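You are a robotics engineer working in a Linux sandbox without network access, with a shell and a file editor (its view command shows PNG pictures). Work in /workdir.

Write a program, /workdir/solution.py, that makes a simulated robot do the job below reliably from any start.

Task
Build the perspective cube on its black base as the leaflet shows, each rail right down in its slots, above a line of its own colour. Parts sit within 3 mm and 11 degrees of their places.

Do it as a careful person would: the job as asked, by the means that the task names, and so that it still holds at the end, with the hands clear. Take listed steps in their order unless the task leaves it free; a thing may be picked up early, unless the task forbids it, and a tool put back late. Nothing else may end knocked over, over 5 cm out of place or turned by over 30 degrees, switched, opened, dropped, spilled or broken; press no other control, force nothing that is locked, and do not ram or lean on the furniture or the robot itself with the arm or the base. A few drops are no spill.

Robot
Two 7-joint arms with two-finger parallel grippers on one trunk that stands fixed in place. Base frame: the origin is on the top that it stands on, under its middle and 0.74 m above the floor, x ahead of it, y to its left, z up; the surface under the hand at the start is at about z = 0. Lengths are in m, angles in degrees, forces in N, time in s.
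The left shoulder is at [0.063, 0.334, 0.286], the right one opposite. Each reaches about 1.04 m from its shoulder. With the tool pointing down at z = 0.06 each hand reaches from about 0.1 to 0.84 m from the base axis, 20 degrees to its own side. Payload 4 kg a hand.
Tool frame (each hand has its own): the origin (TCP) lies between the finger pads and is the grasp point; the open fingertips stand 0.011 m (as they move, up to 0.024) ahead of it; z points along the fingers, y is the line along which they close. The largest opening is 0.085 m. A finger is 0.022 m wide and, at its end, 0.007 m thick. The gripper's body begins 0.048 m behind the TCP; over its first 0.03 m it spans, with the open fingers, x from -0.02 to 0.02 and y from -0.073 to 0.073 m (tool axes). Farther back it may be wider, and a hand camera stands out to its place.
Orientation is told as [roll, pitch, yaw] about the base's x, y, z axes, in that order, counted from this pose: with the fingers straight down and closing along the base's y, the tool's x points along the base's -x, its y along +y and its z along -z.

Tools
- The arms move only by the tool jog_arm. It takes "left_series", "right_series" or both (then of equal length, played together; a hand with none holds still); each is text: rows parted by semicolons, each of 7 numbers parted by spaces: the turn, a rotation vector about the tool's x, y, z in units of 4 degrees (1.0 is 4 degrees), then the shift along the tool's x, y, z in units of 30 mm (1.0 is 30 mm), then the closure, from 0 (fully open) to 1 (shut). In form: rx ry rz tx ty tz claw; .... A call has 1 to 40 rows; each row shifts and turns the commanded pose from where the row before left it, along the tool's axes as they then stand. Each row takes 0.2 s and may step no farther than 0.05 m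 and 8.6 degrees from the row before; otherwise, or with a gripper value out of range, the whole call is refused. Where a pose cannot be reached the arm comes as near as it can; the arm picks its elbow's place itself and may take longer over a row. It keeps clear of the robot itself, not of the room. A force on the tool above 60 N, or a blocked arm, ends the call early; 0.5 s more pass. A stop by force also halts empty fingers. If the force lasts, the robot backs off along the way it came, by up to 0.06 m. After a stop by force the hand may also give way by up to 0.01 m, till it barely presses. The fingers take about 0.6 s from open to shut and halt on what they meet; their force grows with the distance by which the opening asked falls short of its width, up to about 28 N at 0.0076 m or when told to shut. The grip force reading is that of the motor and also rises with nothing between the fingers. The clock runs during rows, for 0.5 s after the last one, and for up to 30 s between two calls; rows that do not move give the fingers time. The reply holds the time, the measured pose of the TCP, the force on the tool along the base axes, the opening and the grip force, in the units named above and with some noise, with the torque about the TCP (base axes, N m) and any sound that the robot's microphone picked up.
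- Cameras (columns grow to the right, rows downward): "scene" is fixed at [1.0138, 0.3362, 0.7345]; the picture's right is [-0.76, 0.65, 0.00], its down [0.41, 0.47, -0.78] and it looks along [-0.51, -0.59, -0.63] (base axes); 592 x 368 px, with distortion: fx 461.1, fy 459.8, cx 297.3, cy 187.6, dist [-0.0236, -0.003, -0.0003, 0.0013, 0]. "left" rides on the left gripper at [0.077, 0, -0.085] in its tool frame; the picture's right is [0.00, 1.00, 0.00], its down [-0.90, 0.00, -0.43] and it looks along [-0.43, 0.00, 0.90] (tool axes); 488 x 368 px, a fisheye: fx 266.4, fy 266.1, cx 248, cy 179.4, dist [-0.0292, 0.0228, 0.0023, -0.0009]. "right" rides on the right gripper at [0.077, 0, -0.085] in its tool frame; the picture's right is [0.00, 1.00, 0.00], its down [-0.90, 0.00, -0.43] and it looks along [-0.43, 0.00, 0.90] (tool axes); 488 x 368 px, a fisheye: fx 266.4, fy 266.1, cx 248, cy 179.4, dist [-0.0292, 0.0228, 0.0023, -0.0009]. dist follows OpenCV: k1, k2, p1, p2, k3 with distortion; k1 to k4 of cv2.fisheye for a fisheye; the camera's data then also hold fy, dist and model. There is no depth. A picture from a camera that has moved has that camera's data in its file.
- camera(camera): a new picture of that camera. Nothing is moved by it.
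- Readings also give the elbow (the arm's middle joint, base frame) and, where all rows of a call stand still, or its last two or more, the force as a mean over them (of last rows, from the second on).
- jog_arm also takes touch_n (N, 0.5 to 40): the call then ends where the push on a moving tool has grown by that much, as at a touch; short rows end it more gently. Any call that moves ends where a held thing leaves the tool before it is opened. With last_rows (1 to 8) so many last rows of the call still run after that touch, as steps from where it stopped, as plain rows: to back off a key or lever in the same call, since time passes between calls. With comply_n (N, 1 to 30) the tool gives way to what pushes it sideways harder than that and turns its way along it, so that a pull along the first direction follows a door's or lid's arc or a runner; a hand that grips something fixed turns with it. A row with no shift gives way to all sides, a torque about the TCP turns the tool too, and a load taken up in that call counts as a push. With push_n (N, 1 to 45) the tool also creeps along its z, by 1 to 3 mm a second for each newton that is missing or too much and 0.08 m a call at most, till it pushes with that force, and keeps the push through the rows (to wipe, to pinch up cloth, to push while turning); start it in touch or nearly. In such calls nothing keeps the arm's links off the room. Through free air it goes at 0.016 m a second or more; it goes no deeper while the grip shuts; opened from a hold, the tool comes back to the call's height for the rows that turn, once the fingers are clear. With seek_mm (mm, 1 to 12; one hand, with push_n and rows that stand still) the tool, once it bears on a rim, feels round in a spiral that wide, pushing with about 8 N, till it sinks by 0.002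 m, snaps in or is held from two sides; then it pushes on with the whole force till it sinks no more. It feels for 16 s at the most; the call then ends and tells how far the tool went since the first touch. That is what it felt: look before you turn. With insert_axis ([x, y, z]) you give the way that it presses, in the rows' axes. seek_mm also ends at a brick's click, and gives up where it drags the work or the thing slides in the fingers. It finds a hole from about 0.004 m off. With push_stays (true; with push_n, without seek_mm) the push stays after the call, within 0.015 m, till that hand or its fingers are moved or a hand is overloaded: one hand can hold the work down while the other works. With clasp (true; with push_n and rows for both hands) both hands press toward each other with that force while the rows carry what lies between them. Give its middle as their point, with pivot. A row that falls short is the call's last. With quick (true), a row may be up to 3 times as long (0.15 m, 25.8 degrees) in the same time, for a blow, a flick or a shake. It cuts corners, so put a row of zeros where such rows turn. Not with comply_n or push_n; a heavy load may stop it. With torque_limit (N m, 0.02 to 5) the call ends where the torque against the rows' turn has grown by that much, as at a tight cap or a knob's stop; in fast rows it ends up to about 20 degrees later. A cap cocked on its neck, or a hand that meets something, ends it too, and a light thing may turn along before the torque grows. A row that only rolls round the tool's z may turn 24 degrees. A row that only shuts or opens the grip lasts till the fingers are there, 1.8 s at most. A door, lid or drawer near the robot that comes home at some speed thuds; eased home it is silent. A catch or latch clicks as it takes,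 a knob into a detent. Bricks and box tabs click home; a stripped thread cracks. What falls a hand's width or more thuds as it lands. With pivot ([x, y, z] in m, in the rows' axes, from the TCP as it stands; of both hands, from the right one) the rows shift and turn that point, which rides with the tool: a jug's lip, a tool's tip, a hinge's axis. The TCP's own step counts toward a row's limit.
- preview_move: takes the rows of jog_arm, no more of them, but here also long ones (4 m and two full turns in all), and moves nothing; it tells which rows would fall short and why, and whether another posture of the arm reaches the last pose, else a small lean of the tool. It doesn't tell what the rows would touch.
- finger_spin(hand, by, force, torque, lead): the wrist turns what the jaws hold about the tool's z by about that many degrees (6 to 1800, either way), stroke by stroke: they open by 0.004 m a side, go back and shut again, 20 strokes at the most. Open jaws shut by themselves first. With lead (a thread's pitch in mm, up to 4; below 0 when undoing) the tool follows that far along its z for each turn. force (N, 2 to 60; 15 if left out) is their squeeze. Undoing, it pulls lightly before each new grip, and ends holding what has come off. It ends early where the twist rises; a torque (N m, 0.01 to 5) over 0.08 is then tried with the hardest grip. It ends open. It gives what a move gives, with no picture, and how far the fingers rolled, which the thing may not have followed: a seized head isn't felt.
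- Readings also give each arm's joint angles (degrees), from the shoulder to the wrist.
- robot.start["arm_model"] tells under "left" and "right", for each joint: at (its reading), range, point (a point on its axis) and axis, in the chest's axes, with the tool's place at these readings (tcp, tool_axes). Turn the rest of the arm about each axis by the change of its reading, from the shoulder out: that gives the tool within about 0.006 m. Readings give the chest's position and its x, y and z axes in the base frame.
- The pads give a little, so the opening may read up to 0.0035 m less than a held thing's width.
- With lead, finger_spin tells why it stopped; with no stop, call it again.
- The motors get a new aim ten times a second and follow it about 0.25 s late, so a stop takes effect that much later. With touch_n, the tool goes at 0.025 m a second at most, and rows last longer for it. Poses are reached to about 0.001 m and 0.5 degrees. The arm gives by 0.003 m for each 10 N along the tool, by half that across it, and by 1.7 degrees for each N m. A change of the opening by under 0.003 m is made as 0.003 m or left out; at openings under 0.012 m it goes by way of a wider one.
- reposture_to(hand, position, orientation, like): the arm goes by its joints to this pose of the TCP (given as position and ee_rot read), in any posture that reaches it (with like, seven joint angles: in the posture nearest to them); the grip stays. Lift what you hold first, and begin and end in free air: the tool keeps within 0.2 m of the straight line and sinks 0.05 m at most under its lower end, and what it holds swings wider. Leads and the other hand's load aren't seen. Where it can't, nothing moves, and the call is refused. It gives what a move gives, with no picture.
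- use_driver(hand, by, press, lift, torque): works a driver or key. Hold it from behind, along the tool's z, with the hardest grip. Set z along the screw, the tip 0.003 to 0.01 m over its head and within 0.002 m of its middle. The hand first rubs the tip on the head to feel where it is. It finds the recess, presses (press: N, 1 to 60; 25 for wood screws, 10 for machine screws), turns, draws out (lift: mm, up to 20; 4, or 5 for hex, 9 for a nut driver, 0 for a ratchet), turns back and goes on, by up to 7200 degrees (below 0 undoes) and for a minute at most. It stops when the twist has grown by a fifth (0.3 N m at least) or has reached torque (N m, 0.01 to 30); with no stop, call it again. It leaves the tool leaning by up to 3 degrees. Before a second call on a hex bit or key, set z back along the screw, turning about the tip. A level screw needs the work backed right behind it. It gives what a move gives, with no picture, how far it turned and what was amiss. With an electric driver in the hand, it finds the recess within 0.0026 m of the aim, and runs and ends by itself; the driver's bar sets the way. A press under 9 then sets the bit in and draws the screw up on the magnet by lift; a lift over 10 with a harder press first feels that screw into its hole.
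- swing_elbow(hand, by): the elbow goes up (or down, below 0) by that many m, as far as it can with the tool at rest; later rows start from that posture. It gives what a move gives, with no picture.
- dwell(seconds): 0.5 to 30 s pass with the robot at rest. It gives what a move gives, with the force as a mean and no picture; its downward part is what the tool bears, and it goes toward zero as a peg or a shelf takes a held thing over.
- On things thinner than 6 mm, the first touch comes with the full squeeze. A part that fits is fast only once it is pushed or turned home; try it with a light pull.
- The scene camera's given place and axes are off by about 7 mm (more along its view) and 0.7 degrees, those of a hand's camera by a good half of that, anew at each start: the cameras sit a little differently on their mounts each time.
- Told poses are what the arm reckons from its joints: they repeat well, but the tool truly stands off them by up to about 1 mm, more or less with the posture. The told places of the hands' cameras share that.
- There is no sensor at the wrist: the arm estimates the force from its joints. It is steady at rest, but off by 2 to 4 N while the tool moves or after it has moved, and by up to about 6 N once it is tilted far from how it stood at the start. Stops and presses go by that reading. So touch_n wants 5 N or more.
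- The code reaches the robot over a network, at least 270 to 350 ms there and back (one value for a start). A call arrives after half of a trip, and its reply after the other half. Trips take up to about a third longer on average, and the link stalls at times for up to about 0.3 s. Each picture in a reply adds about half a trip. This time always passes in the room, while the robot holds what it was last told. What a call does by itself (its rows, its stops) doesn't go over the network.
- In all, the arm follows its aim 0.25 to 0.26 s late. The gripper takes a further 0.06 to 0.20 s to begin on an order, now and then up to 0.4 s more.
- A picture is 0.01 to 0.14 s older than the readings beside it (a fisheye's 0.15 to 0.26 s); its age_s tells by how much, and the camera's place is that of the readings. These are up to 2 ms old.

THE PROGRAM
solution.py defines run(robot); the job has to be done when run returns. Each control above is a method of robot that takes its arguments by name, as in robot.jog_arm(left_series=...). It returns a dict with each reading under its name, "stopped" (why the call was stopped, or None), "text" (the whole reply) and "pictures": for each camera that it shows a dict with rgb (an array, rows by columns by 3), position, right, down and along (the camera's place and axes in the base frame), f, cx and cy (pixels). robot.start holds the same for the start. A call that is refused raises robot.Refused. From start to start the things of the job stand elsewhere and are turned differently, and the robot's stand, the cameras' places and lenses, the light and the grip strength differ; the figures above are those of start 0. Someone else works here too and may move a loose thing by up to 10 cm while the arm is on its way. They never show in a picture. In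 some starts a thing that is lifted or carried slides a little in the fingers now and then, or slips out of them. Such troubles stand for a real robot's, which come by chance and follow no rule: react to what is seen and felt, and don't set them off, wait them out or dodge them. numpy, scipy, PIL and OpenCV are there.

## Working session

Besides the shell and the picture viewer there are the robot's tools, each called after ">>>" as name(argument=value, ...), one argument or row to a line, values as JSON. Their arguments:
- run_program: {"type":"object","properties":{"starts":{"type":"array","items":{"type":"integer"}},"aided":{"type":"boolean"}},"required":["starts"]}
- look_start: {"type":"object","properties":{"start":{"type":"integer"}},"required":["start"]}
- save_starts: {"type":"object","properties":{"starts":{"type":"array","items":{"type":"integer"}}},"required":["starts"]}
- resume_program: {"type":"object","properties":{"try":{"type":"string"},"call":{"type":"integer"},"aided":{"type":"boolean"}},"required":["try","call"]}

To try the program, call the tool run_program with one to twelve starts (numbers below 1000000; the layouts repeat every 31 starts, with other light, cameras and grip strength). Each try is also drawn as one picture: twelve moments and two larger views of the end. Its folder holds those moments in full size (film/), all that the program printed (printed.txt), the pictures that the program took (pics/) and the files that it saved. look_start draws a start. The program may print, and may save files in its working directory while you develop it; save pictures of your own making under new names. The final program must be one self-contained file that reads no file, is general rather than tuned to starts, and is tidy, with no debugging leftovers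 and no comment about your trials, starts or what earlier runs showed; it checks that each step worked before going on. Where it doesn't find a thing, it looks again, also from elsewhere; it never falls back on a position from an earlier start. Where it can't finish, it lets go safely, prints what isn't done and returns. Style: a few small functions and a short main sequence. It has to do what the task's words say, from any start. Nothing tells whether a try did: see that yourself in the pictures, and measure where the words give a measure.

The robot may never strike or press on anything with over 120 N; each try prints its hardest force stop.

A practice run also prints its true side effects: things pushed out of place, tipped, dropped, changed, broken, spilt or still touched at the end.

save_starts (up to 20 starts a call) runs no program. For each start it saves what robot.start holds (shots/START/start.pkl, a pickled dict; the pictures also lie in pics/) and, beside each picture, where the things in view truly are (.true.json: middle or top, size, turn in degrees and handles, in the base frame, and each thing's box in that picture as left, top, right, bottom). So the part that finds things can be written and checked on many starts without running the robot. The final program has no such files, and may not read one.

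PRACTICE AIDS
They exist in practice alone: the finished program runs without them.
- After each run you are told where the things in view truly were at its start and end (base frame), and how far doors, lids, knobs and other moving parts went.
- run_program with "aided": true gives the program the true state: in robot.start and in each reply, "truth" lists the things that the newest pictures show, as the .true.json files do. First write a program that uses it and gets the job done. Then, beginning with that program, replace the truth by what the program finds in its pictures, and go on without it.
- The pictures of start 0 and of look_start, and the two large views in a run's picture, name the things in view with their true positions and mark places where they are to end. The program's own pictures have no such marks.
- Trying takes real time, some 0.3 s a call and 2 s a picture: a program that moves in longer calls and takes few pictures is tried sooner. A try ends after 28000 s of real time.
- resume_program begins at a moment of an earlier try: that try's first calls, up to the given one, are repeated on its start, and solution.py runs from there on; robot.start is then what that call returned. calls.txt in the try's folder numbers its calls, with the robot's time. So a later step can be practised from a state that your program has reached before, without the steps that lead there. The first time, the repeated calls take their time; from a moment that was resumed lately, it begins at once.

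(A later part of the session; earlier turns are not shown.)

```bash
cd /workdir && cat src/55_cube.py src/60_bench.py src/65_grips.py
```

```text
# ---------------------------------------------------------------- the cube

CUBE_TURNS = [turn(*vector) for vector in Rotation.create_group("O").as_rotvec(degrees=True)]
ALIKE = {"block": [turn()],
         "blue": [t for t in CUBE_TURNS if abs(t[2, 2]) > 0.5],
         **dict.fromkeys(("red", "green"), [t for t in CUBE_TURNS if abs(t[0, 0] * t[2, 2]) > 0.5])}
SPUN = {"block": [t for t in CUBE_TURNS if t[2, 2] > 0.5],
        "blue": ALIKE["blue"],
        **dict.fromkeys(("red", "green"), [t for t in CUBE_TURNS if abs(t[0, 0]) > 0.5])}
MISTAKABLE = {"block": CUBE_TURNS, "blue": [turn()], **dict.fromkeys(("red", "green"), [turn(), turn(x=90)])}
POST_FOOT = 0.04


@dataclass(eq=False)
class Seat:
    """A place for a part. Its anchors are points on the parts of the seats that bear it."""
    name: str
    kind: str
    on_base: np.ndarray
    anchors: list = ()
    depth: float = 0.014
    part: Part = None

    def pose(self, base):
        """Where the part is to go. A rail starts from the better seen block, and takes half its direction from the base."""
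        pose = base.pose @ self.on_base
        points = [apply(seat.part.pose, MM * np.array(point))[:2] for seat, point in self.anchors]
        if len(points) == 1:
            pose[:2, 3] = points[0]
        elif points:
            span = (points[1] - points[0] + 0.14 * pose[:2, 0]) / 2
            better = np.argmax([seat.part.quality for seat, _ in self.anchors])
            pose = shift(*points[better] + (0.5 - better) * span, pose[2, 3]) @ turn(z=np.degrees(np.arctan2(*span[::-1])))
        return pose

    def accept(self, part, base):
        """Counts a part as built in if it sits here, right down, though perhaps on a leaning post."""
        target, sway = base.pose @ self.on_base, 0.15 * max(self.on_base[2, 3] - POST_FOOT, 0)
        for pose in [part.pose @ way for way in ALIKE[self.kind] if part.kind == self.kind]:
            off = pose[:3, 3] - target[:3, 3]
            if norm(off[:2]) < 5 * MM + sway and -8 * MM < off[2] < 6 * MM and gap(pose, target)[1] < 10 + 4 * (sway > 0):
                self.part, part.pose = part, shift(z=-off[2]) @ level(pose, 2 if self.kind == "blue" else 10)

    def offset(self, base):
        return self.part.centre - (base.pose @ self.on_base)[:3, 3]


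def leaflet_order():
    """The seats in the order of the leaflet: blocks, rails, posts, top blocks, top rails."""
    def at(k, x, z):
        return turn(z=90 * k) @ shift(x * MM, -PITCH * MM, z * MM)

    def rails(name, blocks, z):
        return [Seat("%s %s rail %d" % (name, kind, k // 2 + 1), kind, at(k, 0, z),
                     [(blocks[k], (15, 0, 0)), (blocks[(k + 1) % 4], (0, 15, 0))], 0.028)
                for k, kind in ((0, "green"), (2, "green"), (1, "red"), (3, "red"))]

    feet = [Seat("bottom block %d" % (k + 1), "block", at(k, -PITCH, 20)) for k in range(4)]
    posts = [Seat("post %d" % (k + 1), "blue", at(k, -PITCH, 105), [(feet[k], (0, 0, 20))]) for k in range(4)]
    tops = [Seat("top block %d" % (k + 1), "block", at(k, -PITCH, 190), [(posts[k], (0, 0, 75))]) for k in range(4)]
    return feet + rails("bottom", feet, 20) + posts + tops + rails("top", tops, 190)


# ---------------------------------------------------------------- the bench: what is where, and safe moves

class Bench:
    """What the robot knows of the work, and the looks and moves that depend on it."""

    def __init__(self, robot):
        self.robot, self.hand, self.helper = robot, Hand(robot, "right"), Hand(robot, "left")
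        self.told_mount = inv(self.hand.pose) @ camera_pose(robot.start["pictures"]["right"])
        self.mount, self.balance = self.told_mount.copy(), np.ones(3, np.float32)
        self.seats, self.base, self.loose, self.standing, self.spots = leaflet_order(), None, [], [], []
        self.held, self.in_hand, self.taken_from, self.tried = None, None, None, []

    @property
    def built(self):
        return [seat.part for seat in self.seats if seat.part]

    @property
    def unfinished(self):
        """The seats that are empty, or whose block stands on a leaning post."""
        return [seat for seat in self.seats
                if not seat.part or (seat.kind == "block" and norm(seat.offset(self.base)) > 6 * MM)]

    @property
    def holding(self):
        return bool(self.held) and self.hand.width > 0.005

    @property
    def parts(self):
        return [self.base] * bool(self.base) + self.standing + self.built + self.loose

    def forget(self, part):
        self.loose = [other for other in self.loose if other is not part]
        for seat in self.seats:
            if seat.part is part:
                seat.part = None

    def look(self):
        picture = self.robot.camera(camera="right")["pictures"]["right"]
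        self.hand.pose = camera_pose(picture) @ inv(self.told_mount)
        keep(self, picture)  #DBG
        return View(picture, self.hand.pose, self.mount, self.balance, self.hand.width)

    def look_from(self, poses):
        views = []
        for pose in poses:
            self.hand.move(pose)
            views.append(self.look())
        return views

    def obstacles(self, *but):
        return np.vstack([np.zeros((0, 3))] + [apply(p.pose, p.shape.cloud) for p in self.parts if p not in but])

    def room(self, pose, opening, cloud, load=None):
        """The distance from the hand at a pose, and from its load, to a cloud of points."""
        near = cloud[distances(cloud, pose, [box(130, 110, (-350, 190))]) == 0]
        gaps = [distances(near, pose, finger_boxes(opening) + WRIST_BOXES)]
        if load:
            gaps.append(distances(near, pose @ self.in_hand, load.shape.boxes))
        lowest = min(apply(pose, list(product(*corners.T)))[:, 2].min() for corners in WRIST_BOXES)
        return min(np.min(gaps, initial=0.05), lowest - TRAY_TOP)

    def raised(self, pose, height):
        """The pose at another height, moved in or out and set more upright as far as the arm's reach asks."""
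        bearing, distance, _, wrist, *tilt = self.hand.to_polar(pose)
        poses = (self.hand.from_polar(bearing, distance + out, height, wrist, *np.multiply(tilt, share))
                 for share in (1, 0.5, 0) for step in np.arange(0, 0.2, 0.01) for out in (-step, step))
        return next((p for p in poses if self.hand.margin(p) > 0), shift(z=height - pose[2, 3]) @ pose)

    def arch(self, start, goal):
        """Way points up, across and down, at the lowest height that keeps well clear of everything, or clear enough."""
        hand, cloud = self.hand, self.obstacles()
        opening, margin = max(hand.opening, hand.width), min(hand.margin(start), 0)
        up, down = (min(0.012, 0.7 * self.room(pose, opening, cloud, self.held) - 0.001) for pose in (start, goal))
        heights = np.arange(max(start[2, 3], goal[2, 3]), 0.48, 0.015)
        for (slack, share), height in product(((5, 1), (5, 0.5), (25, 1), (25, 0.5)), heights):
            first, second = self.raised(start, height), self.raised(goal, height)
            if all(hand.margin(pose) > margin - slack and self.room(pose, opening, cloud, self.held) >= share * least
                   for a, b, least in ((first, second, 0.02), (start, first, up), (second, goal, down))
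                   for pose in hand.path(a, b, pace=0.4)):
                return first, second, goal
        raise Setback("there is no clear way")

    def step_aside(self, pose):
        """A pose level with this one, and near it, from which the hand and its load can rise freely."""
        def clearance(aside):
            way = hand.path(pose, aside, pace=0.2) + hand.path(aside, self.raised(aside, max(aside[2, 3], 0.36)), pace=0.4)
            return min(min(self.room(p, max(hand.opening, hand.width), cloud, self.held), 0.012) for p in way)

        hand, cloud = self.hand, self.obstacles()
        steps = [turn(z=way)[:3, 0] * length for length in (0.03, 0.06, 0.1) for way in range(0, 360, 45)]
        return max([pose] + [shift(*step) @ pose for step in steps if hand.margin(shift(*step) @ pose) > -5], key=clearance)

    def route(self, start, goal):
        """Way points to a goal; they go round what hangs over either end."""
        try:
            return self.arch(start, goal)
        except Setback:
            note("STEP ASIDE")  #DBG
            out = self.step_aside(start)
            return out, *self.arch(out, self.step_aside(goal)), goal

    def travel(self, goal):
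        """Goes to a pose. The empty hand swings round high up, which keeps the elbow from drifting."""
        hand = self.hand
        if not self.held:
            here, there = (np.clip(hand.to_polar(pose)[:4], (-180, 0.33, 0.36, 30), (180, 0.33, 0.36, 330))
                           for pose in (hand.pose, goal))
            hand.move(*self.route(hand.pose, hand.from_polar(*here)))
            for stage in np.linspace(here, there, 2 + int(abs(here[0] - there[0]) / 70))[int(abs(hand.joints[2]) < 60):]:
                hand.swing(hand.from_polar(*stage))
        hand.move(*self.route(hand.pose, goal))


def overview(hand, attempt):
    """Tool poses from which the camera covers all that the arm can reach; others for each attempt."""
    height, aside = 0.32 + 0.02 * (attempt % 3), (0, 8, -8, 4)[attempt % 4]
    return ([hand.from_polar(bearing + aside, 0.35, height) for bearing in (-64, -32, 0, 32, 64)]
            + [hand.from_polar(bearing - aside, 0.51, height, 180, 0, 8, 0) for bearing in (56, 32, 6, -20, -44)])


def locate_base(bench, views):
    """Finds the empty base and calibrates the camera on it, with closer looks from all sides."""
    base = find_base(views)
    if not base:
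        raise Setback("the base was not found")
    calibrate(base, views)
    close = [shift(*base.centre[:2], z) @ turn(z=yaw) @ turn(y=pitch) @ DOWN @ shift(-0.025)
             for yaw, pitch, z in ((60, 0, 0.3), (130, -18, 0.15), (180, -8, 0.1), (230, -18, 0.15), (300, 0, 0.22))]
    calibrate(base, views + bench.look_from(close))
    balance_colours(base, views)
    bench.base, bench.standing = base, find_leaflet(views, base)
    note("base", show(bench.base), "mount", (bench.mount - bench.told_mount)[:3, 3] / MM, bench.balance)  #DBG


def follow_base(bench, views):
    """Checks where the base is; if it has been moved, what is built on it has gone along."""
    guesses = [bench.base] + [Part("base", found.pose @ turn(z=yaw)) for found in [find_base(views)] if found
                              for yaw in (0, 180) if gap(found.pose @ turn(z=yaw), bench.base.pose)[1] < 90]
    fits = [refit(guess, views, bench.built, (5, 5, 0.1, 0.02, 0.02, 2), reaches=(5, 3, 2, 1.5)) for guess in guesses]
    seen = max(fits, key=lambda fit: fit.quality)
    note("base again", *map(show, fits))  #DBG
    if seen.quality > 0.55:
        bench.base.pose = seen.pose
        for seat in bench.seats:
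            if seat.part and norm(seat.offset(seen)) > 4 * MM:
                seat.part.pose = seen.pose @ seat.on_base


def see_again(bench, part, views):
    """A known part as the views show it, or None if it is gone. A post may lean with all that it bears."""
    near, others = nearest_views(views, part.centre), [other for other in bench.parts if other is not part]
    fits = [refit(part, near, others, (2, 2, 2, 3, 3, 3))]
    foot = shift(*part.centre[:2], BASE_TOP + POST_FOOT)
    if part in bench.built and part.centre[2] > foot[2, 3] and fits[0].quality < 0.55:
        leaning = [foot @ turn(*lean) @ inv(foot) @ part.pose for lean in product(range(-6, 7, 3), repeat=2)]
        guesses = best_guesses(part.kind, leaning, grid((-4, 4, 2), (-4, 4, 2), (0, 0, 1)), near, others)
        fits += [refit(guess, near, others, (2, 2, 2, 3, 3, 5)) for guess in guesses]
    seen = max(fits, key=lambda fit: fit.quality + 0.1 * (fit is fits[0]))
    note("again", show(seen), "moved %.1f" % (norm(seen.centre - part.centre) / MM), len(near), len(fits))  #DBG
    if part in bench.built and (not near or (seen.quality > 0.3 and gap(seen.pose, part.pose)[0] < 5 * MM)):
        return part
    return seen if seen.quality > 0.48 else None


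def take_stock(bench, views):
    """Checks the parts that were known, and looks for the others."""
    seen = {part: see_again(bench, part, views) for part in bench.built + bench.loose}
    for seat in bench.seats[::-1]:
        if seen.get(seat.part) and len(seat.anchors) == 1:  # what it stands on must be there too
            bearer = seat.anchors[0][0].part
            seen[bearer] = seen.get(bearer) or bearer
    parts = [part for part in seen.values() if part]
    known = len(parts)
    for kind in ("blue", "red", "green", "block"):
        missing = sum(seat.kind == kind for seat in bench.seats) - sum(part.kind == kind for part in parts)
        next_seat = [bench.base.pose @ seat.on_base for seat in bench.unfinished[:1] if seat.kind == kind]
        parts += find_parts(kind, views, [bench.base] + bench.standing + parts, missing, next_seat) if missing else []
    for part in parts[known:]:
        turn_right_way(part, nearest_views(views, part.centre), [bench.base] + parts)
    for part in parts:
        flat = level(part.pose, 8)
        if part not in bench.built and apply(flat - part.pose, part.shape.cloud)[:, 2].max() < 3.5 * MM:
            part.pose = flat
    for seat in bench.seats:
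        seat.part = None
        for part in parts:
            seat.accept(part, bench.base)
    bench.loose = [part for part in parts if part not in bench.built]
    for part in bench.loose:  #DBG
        note("found", show(part), against_truth(part))  #DBG


def survey(bench, attempt):
    """Looks over the whole bench from above."""
    poses = overview(bench.hand, attempt)
    bench.travel(poses[0])
    bench.hand.opening = Hand.OPEN
    views = bench.look_from(poses)
    (follow_base if bench.base else locate_base)(bench, views)
    take_stock(bench, views)
    if not bench.spots:
        bench.standing += find_racks([part for part in bench.loose if part.kind == "blue"])
        bench.spots = [np.r_[part.centre[:2], TRAY_TOP] for part in bench.loose
                       if abs(bottom(part.kind, part.pose) - TRAY_TOP) < 0.003 and part.kind != "blue"]


# ---------------------------------------------------------------- choosing a part and a grip

HOVER, PLAY = 0.065, 0.010


def thickness(kind):
    return 0.040 if kind == "block" else 0.018


def bottom(kind, pose):
    return apply(pose, SHAPES[kind].cloud)[:, 2].min()


def grips(kind, pose):
    """Poses of the tool on a part, in its frame, that take it from above; each with what speaks against it."""
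    upright = max(CUBE_TURNS, key=lambda way: (pose @ way)[2, 2])
    half = np.abs(upright[:3, :3].T) @ SHAPES[kind].half
    height, depth = 0.035 * (half[2] > 0.05), (0.001 if kind == "block" else 0.006) - fingertip(thickness(kind))
    return [(60 * abs(along) + 300 * shallow,
             upright @ turn(z=yaw) @ shift(along, 0, height) @ turn(y=pitch) @ DOWN @ shift(z=depth - shallow))
            for yaw in (0, 90, 180, 270) if half[1 - yaw // 90 % 2] < 0.03
            for pitch in (0, -10, -20, -30, -35, -40, -45, 10, 20, 30, 45, 60)
            for along in ((0, -0.015, 0.015) if half[yaw // 90 % 2] > 0.05 else (0,)) for shallow in (0, 0.005)]


def off_the_floor(kind, pose, grip):
    """The grip, drawn back until the fingertips clear what the part lies on."""
    tips = apply(pose @ grip, [(x, 0, fingertip(thickness(kind))) for x in (-0.011, 0.011)])
    lack = max(bottom(kind, pose) + 0.003 - tips[:, 2].min(), 0)
    return grip @ shift(z=-lack / max(-(pose @ grip)[2, 2], 0.3))


def strain(bench, kind, tool, hover, cloud):
    """How awkward it is to come from a hovering pose and work at a tool pose; infinite if it can't be done."""
    tilt, poses = angle(-tool[2, 2]), (tool, shift(z=0.03) @ tool, hover)
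    if tilt > 62 or abs(tool[2, 1]) > 0.5:
        return np.inf
    margin = min(map(bench.hand.margin, poses))
    room = min(bench.room(pose, thickness(kind) + PLAY, cloud) for pose in poses) if margin > 0 else 0
    if room < 0.001:
        return np.inf
    return tilt / 10 + tool[2, 0] + 2 * max(0, 1 - margin / 20) ** 2 + 8 * max(0, 1 - room / 0.02) ** 2


def staleness(bench, tool):
    """What speaks against taking hold at a tool pose where that was tried before."""
    tries = sum(norm((tool - other) * (1, 1, 1, 20)) < 0.3 for other in bench.tried)
    return 2 * tries if tries < 3 else np.inf


def choose(bench, parts, target, ways):
    """Which of the parts is easiest to bring to a target pose, which way round, and with which grip."""
    best, choice = np.inf, None
    for part in parts:
        kind, cloud = part.kind, bench.obstacles(part)
        sets = [(cost + strain(bench, kind, target @ grip, shift(z=HOVER) @ target @ grip, cloud), grip)
                for cost, grip in grips(kind, target)]
        for (cost, grip), way in product(sorted(sets, key=lambda entry: entry[0]), ways):
            cost += 3 * norm(part.centre - target[:3, 3]) + part.misses
            if cost < best:
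                grip = off_the_floor(kind, part.pose @ way, grip)
                tool = part.pose @ way @ grip
                cost += strain(bench, kind, tool, tool @ shift(z=-HOVER), cloud) + staleness(bench, tool)
                if cost < best:
                    best, choice = cost, (part, way, grip)
    if choice:  #DBG
        note("chose", show(choice[0]), "cost %.1f" % best, "pitch %.0f" % np.degrees(np.arcsin((target @ choice[2])[2, 0])), "yaw %.0f" % heading(target @ choice[2]), "tips", apply(choice[2], (0, 0, fingertip(thickness(kind)))) / MM)  #DBG
    return choice


def can_take(bench, part, pose):
    """Whether a part at a pose can be taken with a grip that would also serve at a seat."""
    kind, cloud = part.kind, bench.obstacles(part)
    tools = (pose @ off_the_floor(kind, pose, grip) for _, grip in grips(kind, turn()) if grip[2, 0] < 0.1)
    return any(strain(bench, kind, tool, tool @ shift(z=-HOVER), cloud) < np.inf for tool in tools)


def on_tray(bench, points):
    """Whether points keep to the area in which the parts lay at first, and so are clear of the tray's rim."""
    spots, points = (apply(inv(bench.base.pose), cloud)[:, :2] for cloud in (bench.spots, points))
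    return (np.abs(points - points.clip(spots.min(axis=0), spots.max(axis=0))) < 0.03).all()


def resting_poses(bench, part):
    """Free places to lay a part down so that it can be taken again, with its right side up if possible.

    Their order changes each time that the part is handled."""
    kind, side, cloud, handled = part.kind, turn(y=-90), bench.obstacles(part), part.misses // 2
    spots = np.roll(sorted(bench.spots, key=lambda spot: -norm(cloud - spot, axis=1).min())[:5], -handled, axis=0)
    poses = [rack.pose @ shift(0, y, 0.074) for rack in bench.standing for y in (-0.04, 0.04)
             if (kind, rack.kind) == ("blue", "rack")]
    lying = [shift(*spot) @ shift(z=thickness(kind) / 2) @ turn(z=yaw + 90 * handled) @ lie
             for lie in {"block": (turn(), side), "blue": (side,)}.get(kind, (turn(),))
             for spot in spots for yaw in range(90, 450, 30)]
    for pose in poses + [pose for pose in lying if on_tray(bench, apply(pose, part.shape.cloud))]:
        above = cloud[cloud[:, 2] > bottom(kind, pose) + (0.016 if pose[2, 3] > 0.08 else 0)]
        if distances(above, pose, part.shape.boxes).min() > 0.016 and can_take(bench, part, pose):
            yield pose
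```

```bash
cd /workdir && cat src/75_mend.py src/80_main.py src/90_debug.py; cat t57.py t59.py; cat dev.py
```

```text
# ---------------------------------------------------------------- parts that lie awkwardly

def lay_down(bench, rest, way):
    lower(bench, Seat("", bench.held.kind, inv(bench.base.pose) @ rest), way)
    release(bench)


def roll_over(bench):
    """The left hand takes the held rail by its end and gives it a quarter turn between the opened fingers."""
    hand, helper = bench.hand, bench.helper
    lying = max(SPUN[bench.held.kind], key=lambda way: (bench.in_hand @ way)[0, 0] - (bench.in_hand @ way)[2, 2])
    bench.travel(shift(0.45, -0.15, 0.35) @ turn(z=-90) @ inv(bench.in_hand @ lying))
    note("ROLL")  #DBG
    measure_hold(bench, bench.look())
    vice = hand.pose @ bench.in_hand @ lying @ shift(-0.062) @ turn(y=90) @ turn(z=180)
    helper.opening = 0.04
    helper.move(vice @ shift(z=-0.07))
    helper.feel(vice, 8)
    helper.set_opening(0)
    check_hold(bench, helper)
    hand.set_opening(0.045)
    helper.play([vice @ turn(z=roll) for roll in (*range(-6, -91, -6), -90, -90)])
    hand.set_opening(0)
    check_hold(bench, hand)
    bench.in_hand = bench.in_hand @ turn(x=90)
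    helper.set_opening(0.04)
    helper.play([vice @ turn(z=-90) @ shift(z=-back) for back in (0.02, 0.05, 0.08)]
                + [vice @ turn(z=roll) @ shift(z=-0.08) for roll in range(-84, 1, 6)])
    park(helper)


def way_out(bench, part):
    """A step that takes a hemmed-in part toward free room."""
    def freedom(step):
        return sum(min(distances(beside, shift(*s * step) @ part.pose, part.shape.boxes).min(), 0.02)
                   for s in (0.25, 0.5, 1))

    cloud = bench.obstacles(part)
    beside = cloud[cloud[:, 2] > bottom(part.kind, part.pose) + 0.004]
    return max((turn(z=way)[:3, 0] * 0.035 for way in range(0, 360, 30)), key=freedom)


def drag(bench, part, step):
    """Draws a part sideways, with the shut fingertips on its top; says whether it could be reached."""
    def clearance(tool):
        return min(min(bench.room(pose, 0, cloud), hand.margin(pose) * MM) for pose in (tool, shift(*step) @ tool))

    hand, cloud = bench.hand, bench.obstacles(part)
    top = part.centre + (0, 0, thickness(part.kind) / 2 / np.abs(part.pose[2, :3]).max() + fingertip(0))
    tool = max((shift(*top) @ turn(z=yaw) @ DOWN for yaw in range(0, 360, 15)),
               key=lambda pose: clearance(pose) + 0.002 * abs(pose[:3, 0] @ unit(step)))
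    if clearance(tool) <= 0:
        return False
    note("drag", show(part), step / MM, heading(tool), "clear %.1f" % (clearance(tool) / MM))  #DBG
    hand.opening, part.misses = 0, part.misses + 1
    bench.travel(shift(z=0.02) @ tool)
    hand.feel(shift(z=-0.006) @ tool, 6)
    hand.play([shift(*s * step) @ hand.pose for s in np.linspace(0, 1, 10)], push_n=8)
    part.pose = shift(*step) @ part.pose
    hand.move(shift(z=0.03) @ hand.pose)
    return True


def move_aside(bench, parts):
    """Lays one of the parts down elsewhere and better side up; says whether any could be reached."""
    for part in sorted(parts, key=lambda part: part.misses):
        for rest in resting_poses(bench, part):
            choice = choose(bench, [part], rest, SPUN[part.kind])
            if choice:
                _, way, grip = choice
                note("rearrange", show(part), "to", show(Part(part.kind, rest @ inv(way))))  #DBG
                pick(bench, part, way, grip)
                if part.kind in ("red", "green") and abs(way[2, 2]) < 0.5 and grip[2, 2] < -0.9:
                    roll_over(bench)
                    way = turn(x=-90) @ way
                lay_down(bench, rest, way)
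                return True
    return False


def towering(bench, part):
    """The built parts that stand high beside a part and bear nothing, the nearest first."""
    def distance(other):
        return norm((apply(other.pose, other.shape.cloud) - part.centre)[:, :2], axis=1).min()

    bearers = [bearer.part for seat in bench.seats if seat.part for bearer, _ in seat.anchors]
    return sorted((other for other in bench.built if other not in bearers
                   and other.centre[2] > BASE_TOP + POST_FOOT and distance(other) < 0.16), key=distance)


def rearrange(bench, parts):
    """Makes one of the parts easier to use: moves it, draws it clear, or takes off what bars the way to it."""
    part = min(parts, key=lambda part: part.misses)
    if not (move_aside(bench, parts) or drag(bench, part, way_out(bench, part))
            or move_aside(bench, towering(bench, part))):
        part.misses += 1
        raise Setback("the %s part cannot be reached" % part.kind)


def park(helper):
    """Takes the left hand out of the way; what it still holds is let go down on the table."""
    rest = helper.from_polar(15, 0.36, 0.4, 60)
    helper.move(rest)
    if helper.opening == 0 and helper.width > 0.005:
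        helper.feel(shift(z=-0.35) @ rest, 6)
        helper.set_opening(Hand.OPEN)
        helper.move(rest)


def lay_aside(bench):
    """Lays the held part down where it came from or in a free place; failing that, right below the hand."""
    def awkward(choice):
        tool = choice[1] @ inv(bench.in_hand @ choice[0])
        return strain(bench, part.kind, tool, shift(z=HOVER) @ tool, cloud) == np.inf

    hand, part, cloud = bench.hand, bench.held, bench.obstacles()
    one_end_first = [turn(*tilt * bench.in_hand[1, :3]) for tilt in (15, -15, 30, -30)]
    ways = sorted(SPUN[part.kind], key=np.trace, reverse=True) + one_end_first
    for way, rest in sorted(product(ways, (bench.taken_from, *resting_poses(bench, part))), key=awkward)[:3]:
        with suppress(Setback):
            lay_down(bench, rest, way)
        if not bench.holding:
            return
    hand.feel(shift(z=TRAY_TOP - hand.pose[2, 3]) @ hand.pose, 6)
    release(bench)


def free_hands(bench):
    park(bench.helper)
    if bench.holding:
        lay_aside(bench)
    bench.held = None


# ---------------------------------------------------------------- the job

ATTEMPTS = 24


def reaches_over(part, base):
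    return np.abs(apply(inv(base.pose) @ part.pose, part.shape.cloud)[:, :2]).max(axis=1).min() < 0.112


def in_the_way(bench, seat, spares):
    """What lies loose on the base, and rails that hang over a seat that a spare is to fill."""
    strays = [part for part in bench.loose if reaches_over(part, bench.base) and part.misses < 6]
    return strays + [upper.part for upper in bench.seats if spares and upper.part
                     and len(upper.anchors) == 2 and seat in dict(upper.anchors)]


def build(bench):
    """Fills the empty seats in order, and sets leaning posts upright. What is in the way comes first."""
    while bench.unfinished:
        seat = bench.unfinished[0]
        note("=====", seat.name)  #DBG
        spares = [part for part in bench.loose if part.kind == seat.kind and not seat.part]
        parts = in_the_way(bench, seat, spares) or spares
        if not parts and seat.part:
            return drag(bench, seat.part, -seat.offset(bench.base))
        if not parts:
            raise Setback("no part was found for %s" % seat.name)
        choice = choose(bench, [part for part in parts if part in spares], seat.pose(bench.base), ALIKE[seat.kind])
        if not choice:
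            return rearrange(bench, parts)
        fill(bench, seat, *choice)


def run(robot):
    bench = Bench(robot)
    for attempt in range(ATTEMPTS + 1):
        try:
            free_hands(bench)
            survey(bench, attempt)
            if len(bench.built + bench.loose) < len(bench.seats):
                note("SETBACK (second look)")  #DBG
                survey(bench, attempt + 2)
            if not bench.unfinished or attempt == ATTEMPTS:
                break
            build(bench)
        except (Setback, robot.Refused) as setback:
            print("Setback:", setback)
            note("SETBACK", setback)  #DBG
    print("Not done:", ", ".join(seat.name for seat in bench.unfinished) or "nothing")


import pickle, traceback
np.set_printoptions(precision=2, suppress=True, linewidth=200)
LOG, TRUTH, LINES = [], [], []
NAME = {"block": "corner block", "red": "red rail", "green": "green rail"}


def note(*a):
    LINES.append(" ".join(map(str, a)))


def show(p):
    return "%s %s yaw %.1f tilt %.1f q%.2f" % (p.kind, np.round(p.centre / MM, 1), np.degrees(np.arctan2(p.pose[1, 0], p.pose[0, 0])), angle(np.abs(p.pose[2, 2])), p.quality)


def against_truth(p):
    ts = [t for t in TRUTH if t["name"] == NAME.get(p.kind)]
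    if not ts:
        return ""
    t = min(ts, key=lambda t: norm(p.centre - t["centre"]))
    m = 360 if p.kind == "block" else 180
    return "TRUTH err %s yaw %.1f tilt %s" % (np.round((p.centre - t["centre"]) / MM, 1), (np.degrees(np.arctan2(p.pose[1, 0], p.pose[0, 0])) - t["yaw"] + m / 2) % m - m / 2, t["tilt"])


def keep(bench, picture):
    pk = lambda ps: [(p.kind, p.pose.copy()) for p in ps if p is not None]
    LOG.append(dict(lens={k: v for k, v in picture.items() if k != "rgb"}, call=Spy.calls, tool=bench.hand.pose.copy(), mount=bench.mount.copy(), width=bench.hand.width, base=pk([bench.base]), built=pk(bench.built), loose=pk(bench.loose), leaflet=pk(bench.standing), held=bench.held and (bench.held.kind, bench.in_hand.copy()), truth=list(TRUTH)))
    note("look", len(LOG) - 1)


class Spy:
    calls = 0

    def __init__(self, robot):
        self.robot, self.start, self.Refused = robot, robot.start, robot.Refused

    def __getattr__(self, name):
        def call(**k):
            r = getattr(self.robot, name)(**k)
            Spy.calls += 1
            if name == "camera" and r.get("truth") is not None:
                TRUTH[:] = r["truth"]
            for word in ("thud", "click", "crack", "left the", "leaves", "slid", "slip"):
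                if word in r.get("text", ""):
                    note("HEARD", [l for l in r["text"].split("\n") if word in l][0][:200])
            return r
        return call


real_run = run


def run(robot):
    try:
        real_run(Spy(robot))
    except Exception:
        note(traceback.format_exc())
        print(traceback.format_exc()[-600:])
    finally:
        open("notes.txt", "w").write("\n".join(LINES))
        pickle.dump(LOG, open("log.pkl", "wb"))
exec(open('dev.py').read())
def note(*a): print(*a)
def keep(*a): pass
for name,i0 in (('028_start141',78),):
    R=Run(name); b=R.bench(i0); V=[R.view(i) for i in range(i0,i0+10)]
    print('####',name,i0,R.after(i0+9)[:30]); t=time.time()
    follow_base(b,V); take_stock(b,V)
    print([(s.name, s.part and (s.offset(b.base)/MM).round(1)) for s in b.unfinished],time.time()-t)
exec(open('dev.py').read())
R=Run('033_start165'); V=[R.view(i) for i in range(10)]
tone=layer(V,'wood',0.038); wood=np.clip((tone-np.median(tone[tone>0.2]))/0.45,0,1)
light=layer(V,'light',0.049)
def u8(a): return cv2.cvtColor(cv2.resize((np.clip(a,0,1)*255).astype(np.uint8),None,fx=1.5,fy=1.5,interpolation=cv2.INTER_NEAREST),cv2.COLOR_GRAY2BGR)
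for v in V:
    g=np.log(v.rgb[...,0]+8); v.colours['pit']=cv2.morphologyEx(g,cv2.MORPH_BLACKHAT,cv2.getStructuringElement(cv2.MORPH_ELLIPSE,(15,15)))
pit=layer(V,'pit',0.049)
crop=[cv2.resize(bgr(V[i])[y:y+120,x:x+205],None,fx=3,fy=3,interpolation=cv2.INTER_CUBIC) for i,x,y in ((5,140,80),)]
tile([u8(wood),u8(light/255),u8(pit/1.0)]+crop,2)
import glob,pickle,time,sys
exec(''.join(open(f).read() for f in sorted(glob.glob('/workdir/src/[0-8]*.py'))))
np.set_printoptions(precision=2,suppress=True,linewidth=170)
TOLD=shift(.0764,.0001,-.0849); TOLD[:3,:3]=[[0,-.90255,-.43058],[1,0,0],[0,-.43058,.90255]]
def draw_boxes(im,view,pose,boxes,z=1,col=(0,255,255)):
    for c in boxes:
        for e in box_edges(c):
            q=apply(inv(view.camera)@pose,np.linspace(*e,12)); q=q[q[:,2]>0.005]
            if len(q)>1: cv2.polylines(im,[((view.project(q)+.5)*z*16-8).astype(np.int32)],False,col,1,cv2.LINE_AA,4)
def bgr(view,z=1): return cv2.resize(view.lens['rgb'][...,::-1].copy(),None,fx=z,fy=z,interpolation=cv2.INTER_CUBIC)
def tile(ims,cols,name='v/a.png'):
    ims=list(ims); h=max(i.shape[0] for i in ims); w=max(i.shape[1] for i in ims)
    ims=[cv2.copyMakeBorder(i,0,h-i.shape[0],0,w-i.shape[1],0) for i in ims]
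    while len(ims)%cols: ims.append(ims[0]*0)
    cv2.imwrite(name,np.vstack([np.hstack(ims[k:k+cols]) for k in range(0,len(ims),cols)]))
def note(*a): pass
def lean(a): return angle(a[2])
NAME={'block':'corner block','red':'red rail','green':'green rail'}
def show(p): return "%s %s yaw %.1f tilt %.1f q%.2f" % (p.kind, np.round(p.centre / MM, 1), np.degrees(np.arctan2(p.pose[1, 0], p.pose[0, 0])), angle(np.abs(p.pose[2, 2])), p.quality)
def against_truth(p): return ''
class Run:
    def __init__(s,d):
        s.d=sorted(glob.glob(f'/workdir/runs/{d}*'))[0]; s.log=pickle.load(open(s.d+'/log.pkl','rb'))
        s.files=sorted(glob.glob(s.d+'/pics/*_right.png'),key=lambda f:int(f.split('/')[-1].split('_')[0]))[-len(s.log):]
        s.notes=open(s.d+'/notes.txt').read().split('\n'); s.mount=s.log[-1]['mount']; s.balance=np.ones(3,np.float32)
        V=[s.view(i) for i in range(10)]; [v.colours for v in V]; balance_colours(s.parts([i for i,e in enumerate(s.log) if e['base']][0],'base')[0],V)
    def view(s,i):
        e=s.log[i]; return View(dict(e['lens'],rgb=cv2.imread(s.files[i])[...,::-1].copy()),e['tool'],s.mount.copy(),s.balance,e['width'])
    def after(s,i):
        k=s.notes.index('look %d'%i); return s.notes[k+1] if k+1<len(s.notes) else ''
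    def parts(s,i,*keys): return [Part(*p) for k in (keys or ('base','built','loose','leaflet')) for p in s.log[i][k]]
    def bench(s,i):
        class R: start=pickle.load(open('/workdir/shots/3/start.pkl','rb'))
        b=Bench(R); b.mount=s.mount; b.base=s.parts(i,'base')[0]; [seat.accept(p,b.base) for p in s.parts(i,'built') for seat in b.seats]; b.loose=s.parts(i,'loose'); b.standing=s.parts(i,'leaflet'); b.hand.pose=s.log[i]['tool']; b.spots=[np.r_[p[:2,3],TRAY_TOP] for k,p in [x for x in s.log if x['loose']][0]['loose'] if abs(bottom(k,p)-TRAY_TOP)<0.003 and k!='blue']; return b
    def idx(s,line): return [int(l.split()[1]) for l in s.notes[:line] if l.startswith('look')][-1]
def draw_part(im,view,part,others=(),z=1,col=(255,255,0)):
    _,px,_=view.outline(part,others,inv(view.camera)@part.pose)
    for p in (px+.5)*z-.5: cv2.circle(im,(int(round(p[0]*16)),int(round(p[1]*16))),12,col,-1,cv2.LINE_AA,4)
```

```bash
cd /workdir && grep -n "q0.29" -B14 -A22 runs/033_start164/notes.txt | cut -c1-230 | head -70
```

```text
259-===== post 1
260-chose blue [ 294.5 -507.    92.7] yaw -0.5 tilt 0.0 q0.74 cost 0.3 pitch -0 yaw -180 tips [-0.  0. 29.]
261-jog 14 {} off [ 0.9  -0.34 -0.2 ] [ 0.1  -0.1  -0.09] w 28.1 F [1.5, 0.4, -0.1] J [103  -2 100  96   2  83 -93] None
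262-jog swing J [104  -3 100  96   3  83 -94] off 0.4 None
263-jog swing J [-32   2   6  94   0  84  37] off 0.8 None
264-jog 11 {} off [-0.84  1.1   0.54] [-0.2  -0.2  -0.16] w 28.1 F [1.5, -0.2, 0.6] J [-32   5   6 121   0  54  38] None
265-look 39
266-pick blue [ 294.8 -507.    92.5] yaw -0.0 tilt 0.1 q0.80 was blue [ 294.5 -507.    92.7] yaw -0.5 tilt 0.0 q0.74 
267-jog 4 {} off [ 0.03 -0.21  0.95] [ 0.08  0.14 -0.24] w 28.1 F [1.1, 0.2, 1.6] J [-32   6   6 122  -1  52  39] None
268-jog 18 {'touch_n': 8} off [ 0.47 -0.49 -0.45] [0.08 0.04 0.16] w 28.1 F [2.1, 0.8, 0.1] J [-32  12   6 127  -2  40  40] None
269-jog 3 {} off [ 0.1 -0.  -0.1] [-0.   0.1 -0. ] w 18.0 F [2.1, 0.6, 0.4] J [-32  12   6 127  -2  40  40] None
270-jog 12 {'touch_n': 20} off [-0.3  0.5 -0.6] [-0.1  0.  -0. ] w 10.0 F [1.8, 1.8, 2.3] J [-32   8   6 124  -1  48  39] None
271-jog 10 {} off [0.74 0.11 0.18] [-0.4   0.04 -0.02] w 11.2 F [0.8, 0.0, 1.6] J [-21  -4  -3 127   0  57  18] None
272-look 40
273:hold q0.29 (0.12) slid [-14.21   0.01  -8.78] [ -0.18 -21.57  -0.24] 
274-bearer block [ 305.  -401.2   47.1] yaw -4.2 tilt 0.0 q0.68 moved [-0.28  0.63  0.03] TRUTH err [-0.   0.8 -0.9] yaw -0.2 tilt 2
275-jog 6 {} off [  5.6    1.88 -17.53] [-1.1   0.64 -0.02] w 10.8 F [1.9, 1.0, 41.0] J [-20   0  -4 124   1  55  15] None
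276-jog 4 {} off [  8.     2.78 -18.23] [-1.2   0.84 -0.11] w 10.8 F [0.6, -0.8, 5.9] J [-20   0  -4 124   1  55  15] stopped in row 2 (right hand): the force on the tool passed its limit at 70 N (the readings are from after the s
277-SETBACK the arm did not get there (stopped in row 2 (right hand): the force on the tool passed its limit at 70 N (the readings are from after the stop); the commanded pose is now the measured one)
278-jog 3 {} off [-0.02 -0.37  0.2 ] [ 0.1 -0.2  0.3] w 85.2 F [-1.2, 0.0, -0.1] J [  6   7  25  83  -3  91 124] None
279-jog 10 {} off [-0.63 -0.87  2.1 ] [ 0.48  0.04 -0.04] w 10.0 F [0.2, 0.8, 2.1] J [-32   6   9 127  -2  48  43] None
280-jog 3 {} off [ 0.17 -0.37  0.4 ] [-0.42  0.14 -0.04] w 10.0 F [0.1, 0.2, 0.4] J [-32   5   9 127  -1  48  41] None
281-look 41
282-hold q0.52 (0.34) slid [-6.8  -1.44 17.33] [  0.84 -11.73  -0.1 ] 
283-bearer base [ 389.7 -317.5   27.1] yaw 0.1 tilt 0.0 q0.70 moved [ 0.   -0.19  0.  ] 
284-jog 6 {} off [ 0.07  0.11 -0.92] [0.07 0.21 0.21] w 10.0 F [1.4, 0.2, 3.4] J [-37   2  11 133 -14  38  58] None
285-jog 6 {'touch_n': 12} off [  2.65   0.05 -12.44] [0.17 0.41 0.22] w 10.0 F [1.4, -0.4, 2.1] J [-37   2  11 133 -14  38  58] stopped in row 4 (right hand): the force on the tool changed by as much as was asked; the commanded po
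286-short 19.7
287-jog 3 {} off [0.1  0.1  0.02] [ 0.2 -0.5 -0. ] w 30.0 F [0.8, -0.3, 0.9] J [-37   2  11 132 -14  38  58] None
288-jog 6 {} off [-0.22 -0.7  -0.46] [ 0. -0. -0.] w 30.0 F [2.1, 1.1, 2.5] J [-36  -5  10 124  -9  53  51] None
289-look 42
290-placed blue [ 307.8 -509.7  111.5] yaw -3.8 tilt 1.2 q0.41 moved [12.41 -2.85 -0.78] 
291-jog 10 {} off [ 0.49 -1.    0.  ] [-0.2   0.3  -0.44] w 30.0 F [2.2, 1.9, 1.9] J [-32   2   6  95   0  83  38] None
292-jog swing J [-56   3   2  94   0  83   1] off 0.4 None
293-jog 7 {} off [-0.09 -0.16 -0.6 ] [ 0.1 -0.4  0. ] w 30.0 F [-0.6, 0.6, 1.3] J [-55   6   2  94   0  80   1] None
294-jog 3 {} off [-0.01  0.26  0.4 ] [-0.1  0.1 -0.1] w 85.2 F [-0.4, 0.5, 1.4] J [-55   6   2  94   0  80   1] None
295-look 43
--
657-===== top red rail 1
658-chose red [ 434.4 -551.8   17.3] yaw 91.9 tilt 0.0 q0.71 cost 1.2 pitch -0 yaw -90 tips [-0.  0. -6.]
659-jog 8 {} off [ 0.62 -0.76  0.5 ] [ 0.3  -0.1   0.01] w 28.1 F [-0.3, 0.8, 0.7] J [ 39   2  24  96  -1  83 -15] None
660-jog swing J [-28   2   3  94   0  83 -57] off 0.4 None
661-jog 15 {} off [ 0.12 -0.44  0.01] [ 0.2   0.1  -0.41] w 28.1 F [0.9, 0.8, 0.8] J [-29  32   3 106  -2  42 -55] None
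662-look 94
663-pick red [ 434.6 -551.    16.7] yaw 92.0 tilt 0.1 q0.74 was red [ 434.4 -551.8   17.3] yaw 91.9 tilt 0.0 q0.71 TRUTH err [-0.4  1.  -1.3] yaw 0.0 tilt 0
664-jog 4 {} off [-0.12 -0.24  0.68] [-0.15 -0.08  0.22] w 28.1 F [0.5, 0.1, 0.5] J [-29  33   3 106  -2  41 -55] None
665-jog 18 {'touch_n': 8} off [-0.1  -0.3  -0.62] [ 0.25  0.12 -0.28] w 28.1 F [1.1, 0.3, 0.8] J [-29  39   2 109  -3  32 -54] None
666-jog 3 {} off [0. 0. 0.] [ 0. -0.  0.] w 18.0 F [1.2, 0.2, 1.0] J [-29  39   2 109  -3  32 -54] None
667-jog 12 {'touch_n': 20} off [-0.21  0.29 -0.  ] [ 0.  0. -0.] w 18.0 F [1.2, 1.7, -0.1] J [-29  35   3 108  -3  37 -54] None
668-jog 34 {} off [0.49 1.74 0.19] [0.1  0.   0.53] w 18.0 F [-0.8, -0.3, 0.1] J [-26  20 -37  90  12  74  77] None
669-look 95
670-hold q0.66 (0.66) slid [ 0.35  0.04 -0.18] [-0.   -0.29  0.11] TRUTH err [-0.4 -0.6 -0.5] yaw 0.4 tilt 0
671:bearer block [ 474.9 -401.6  217.2] yaw 90.0 tilt 0.0 q0.29 moved [-0.    0.25 -0.01] TRUTH err [-0.1  0.4  0.2] yaw -0.0 tilt 0
672-bearer block [ 475.1 -233.3  217.1] yaw -179.9 tilt 0.0 q0.73 moved [ 0.18  0.31 -0.04] TRUTH err [-0.9 -0.3  0.1] yaw 0.1 tilt 0
673-jog 6 {} off [-0.3   0.53 -0.25] [ 0.16  0.01 -0.41] w 18.0 F [0.5, 1.6, -0.3] J [-21  21 -36  92  17  73  72] None
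674-jog 5 {'touch_n': 12} off [ 0.38 -0.67  0.7 ] [-0.2  -0.19  0.09] w 18.0 F [0.5, 0.3, 0.6] J [-21  21 -36  94  18  71  70] None
675-jog 3 {'touch_n': 12} off [-0.38  0.43 -0.04] [0.1  0.41 0.09] w 18.0 F [0.4, -0.3, 0.6] J [-21  21 -36  93  17  72  71] None
676-jog 9 {'touch_n': 12} off [-0.62 -0.57 -0.39] [-0.   -0.39  0.19] w 18.0 F [1.9, 0.4, 2.4] J [-25  21 -37  94  14  69  75] None
677-jog 3 {'touch_n': 12} off [ 0.78 -0.47  0.11] [-0.3   0.11 -0.41] w 18.0 F [0.6, 0.7, 1.8] J [-26  21 -37  95  13  68  76] None
678-jog 9 {'touch_n': 12} off [ 0.1   1.63 -4.49] [-0.1  -0.19 -0.01] w 18.0 F [0.0, -0.2, 8.9] J [-25  23 -36  97  15  65  74] None
679-short -1.5
680-jog 3 {} off [ 0.  -0.1 -0. ] [ 0.1  0.  -0. ] w 37.9 F [1.7, 0.1, 0.8] J [-25  23 -36  97  15  65  74] None
681-jog 6 {} off [-0.51 -0.6   4.2 ] [ 0.4  0.2 -0. ] w 37.9 F [1.1, 0.3, 0.2] J [-26  20 -37  89  12  76  77] None
682-jog 3 {} off [ 0.2 -0.3  0.4] [-0. -0. -0.] w 37.9 F [0.1, 0.7, 0.6] J [-25  20 -37  89  12  76  77] None
683-look 96
684-placed red [ 475.8 -318.3  215.8] yaw -90.1 tilt 0.3 q0.73 moved [-0.94 -0.33  0.13] TRUTH err [-0.2 -0.3 -1.2] yaw -0.1 tilt 0
685-===== top red rail 2
686-chose red [ 379.6 -552.1   18.2] yaw 89.0 tilt 0.0 q0.79 cost 1.0 pitch -0 yaw 90 tips [-0.  0. -6.]
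687-jog 10 {} off [ 0.09 -0.04  0.4 ] [ 0.    0.1  -0.07] w 28.1 F [0.3, 1.0, -0.1] J [-34   4 -37  94   2  83  86] None
688-jog swing J [-43   3  -9  94   0  83 -56] off 0.7 None
```

```bash
cd /workdir && grep -n "SETBACK\|^found block\|^look [0-9]*0$" runs/033_start165/notes.txt | cut -c1-170 | head -90; ls runs | tail -40 | tr '\n' ' '; df -h /workdir | tail -1
```

```text
6:look 0
26:look 10
48:found block [131.5 -84.1  26.9] yaw -140.1 tilt 14.6 q0.64 TRUTH err [-0.5 -0.1 -1.1] yaw -2.1 tilt 18
49:found block [ 195.  -682.    29.3] yaw 173.9 tilt 0.0 q0.77 TRUTH err [0.  0.  0.3] yaw -0.1 tilt 0
50:found block [ 434.8 -682.    29.1] yaw -90.3 tilt 0.0 q0.75 TRUTH err [-0.2  0.   0.1] yaw -0.3 tilt 0
51:found block [ 281.  -709.1   29.4] yaw 91.0 tilt 0.0 q0.74 TRUTH err [-0.  -0.1  0.4] yaw -0.0 tilt 0
52:found block [ 370.  -677.8   29. ] yaw -154.1 tilt 0.0 q0.76 TRUTH err [-0.   0.2  0. ] yaw -0.1 tilt 0
53:found block [354.4  47.7  28.3] yaw -86.5 tilt 0.0 q0.66 TRUTH err [-0.6 -0.3 -0.7] yaw -0.5 tilt 0
54:SETBACK (second look)
70:look 20
110:found block [131.6 -84.5  27.2] yaw -139.5 tilt 15.6 q0.68 TRUTH err [-0.4 -0.5 -0.8] yaw -1.5 tilt 18
111:found block [ 195.  -682.    29.2] yaw 174.1 tilt 0.0 q0.74 TRUTH err [-0.   0.   0.2] yaw 0.1 tilt 0
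112:found block [ 434.4 -681.8   28.8] yaw -90.1 tilt 0.0 q0.75 TRUTH err [-0.6  0.2 -0.2] yaw -0.1 tilt 0
113:found block [ 280.8 -709.    29.2] yaw 91.5 tilt 0.0 q0.78 TRUTH err [-0.2  0.   0.2] yaw 0.5 tilt 0
114:found block [ 369.6 -678.    28.7] yaw -154.6 tilt 0.0 q0.72 TRUTH err [-0.4  0.  -0.3] yaw -0.6 tilt 0
115:found block [354.4  47.7  27.6] yaw -86.2 tilt 0.0 q0.71 TRUTH err [-0.6 -0.3 -1.4] yaw -0.2 tilt 0
160:look 30
243:look 40
245:SETBACK the green part is no longer there
270:look 50
300:found block [132.  -84.   27.5] yaw -138.9 tilt 15.9 q0.70 TRUTH err [-0.   0.  -0.5] yaw -0.9 tilt 17
301:found block [ 195.2 -682.1   29.6] yaw 173.8 tilt 0.0 q0.72 TRUTH err [ 0.2 -0.1  0.6] yaw -0.2 tilt 0
303:found block [434.6  47.9  27.9] yaw -2.3 tilt 0.0 q0.68 TRUTH err [-0.4 -0.1 -1.1] yaw -0.3 tilt 0
304:SETBACK (second look)
327:look 60
358:found block [132.2 -84.2  27.9] yaw -138.7 tilt 16.2 q0.72 TRUTH err [ 0.2 -0.2 -0.1] yaw -0.7 tilt 17
359:found block [ 195.2 -681.9   29.7] yaw 174.0 tilt 0.0 q0.72 TRUTH err [0.2 0.1 0.7] yaw -0.0 tilt 0
361:found block [434.4  48.   28.2] yaw -1.9 tilt 0.0 q0.68 TRUTH err [-0.6 -0.  -0.8] yaw 0.1 tilt 0
362:found block [211.5 -76.7  46.3] yaw -89.4 tilt 65.5 q0.49 TRUTH err [79.5  7.3 18.3] yaw 48.6 tilt 17
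453:look 70
531:look 80
615:look 90
625:SETBACK the block part is no longer there
648:look 100
676:SETBACK (second look)
697:look 110
725:SETBACK no part was found for top block 4
747:look 120
774:SETBACK (second look)
795:look 130
823:SETBACK no part was found for top block 4
845:look 140
872:SETBACK (second look)
893:look 150
920:found block [  37.9 -419.7   34.3] yaw 119.9 tilt 76.1 q0.60 TRUTH err [-167.1  -16.7  -12.7] yaw 119.9 tilt 0
960:look 160
994:found block [ 281.  -709.8   28.9] yaw 180.0 tilt 0.0 q0.72 TRUTH err [-0.   0.2 -0.1] yaw -0.0 tilt 0
995:SETBACK (second look)
1010:look 170
1043:found block [ 280.9 -709.7   28.8] yaw -179.9 tilt 0.0 q0.72 TRUTH err [-0.1  0.3 -0.2] yaw 0.1 tilt 0
1069:SETBACK no part was found for top block 4
1079:look 180
1118:found block [  44.1 -421.8   31.3] yaw 113.4 tilt 39.4 q0.55 TRUTH err [-160.9  -18.8  -15.7] yaw 113.4 tilt 0
1142:look 190
1167:look 200
1193:found block [ 435.  -683.6   28.4] yaw -90.4 tilt 0.0 q0.78 TRUTH err [-0.   0.4 -0.6] yaw -0.4 tilt 0
1194:SETBACK (second look)
1217:look 210
1242:found block [ 435.  -683.5   28.5] yaw -90.5 tilt 0.0 q0.81 TRUTH err [ 0.   0.5 -0.5] yaw -0.5 tilt 0
1243:found block [  51.2 -492.6   63.5] yaw -168.0 tilt 0.0 q0.48 TRUTH err [-153.8  -89.6   16.5] yaw -168.0 tilt 0
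1304:look 220
1342:found block [  51.6 -492.9   63.5] yaw -168.9 tilt 0.0 q0.49 TRUTH err [-153.4  -89.9   16.5] yaw -168.9 tilt 0
1343:found block [444.3 -81.7  28.9] yaw -0.0 tilt 0.0 q0.66 TRUTH err [-0.7  0.3 -0.1] yaw -0.0 tilt 0
1374:look 230
1411:look 240
1441:found block [ 195.6 -682.4   29.5] yaw 90.2 tilt 0.0 q0.75 TRUTH err [-0.4 -0.4  0.5] yaw 0.2 tilt 0
1442:SETBACK (second look)
1461:look 250
1490:found block [ 195.7 -682.2   29.5] yaw 90.0 tilt 0.0 q0.75 TRUTH err [-0.3 -0.2  0.5] yaw -0.0 tilt 0
1515:SETBACK no part was found for top block 4
1529:look 260
1564:found block [  21.2 -429.4   43.4] yaw 29.0 tilt 89.6 q0.69 TRUTH err [-183.8  -26.4   -3.6] yaw 29.0 tilt 0
1572:SETBACK the arm did not get there (stopped in row 12 (right hand): the arm was blocked (arm near the robot's body); the commanded pose is now the measured one)
1587:look 270
1623:found block [278.9  71.4  28.8] yaw 131.6 tilt 0.0 q0.62 TRUTH err [-0.1 -0.6 -0.2] yaw 0.6 tilt 0
1661:look 280
1755:look 290
1782:look 300
026_start139 027_start140 027_start141 027_start142 027_start143 027_start144 027_start145 027_start146 027_start147 027_start148 027_start149 027_start150 027_start151 028_start141 028_start142 028_start145 028_start151 029_start141 030_start141 031_start141 031_start145 031_start151 032_start152 032_start153 032_start154 032_start155 032_start156 032_start157 033_start160 033_start161 033_start162 033_start163 033_start164 033_start165 033_start166 033_start167 033_start168 033_start169 033_start170 033_start171 /dev/vda        252G  4.3G   77G   6% /
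```

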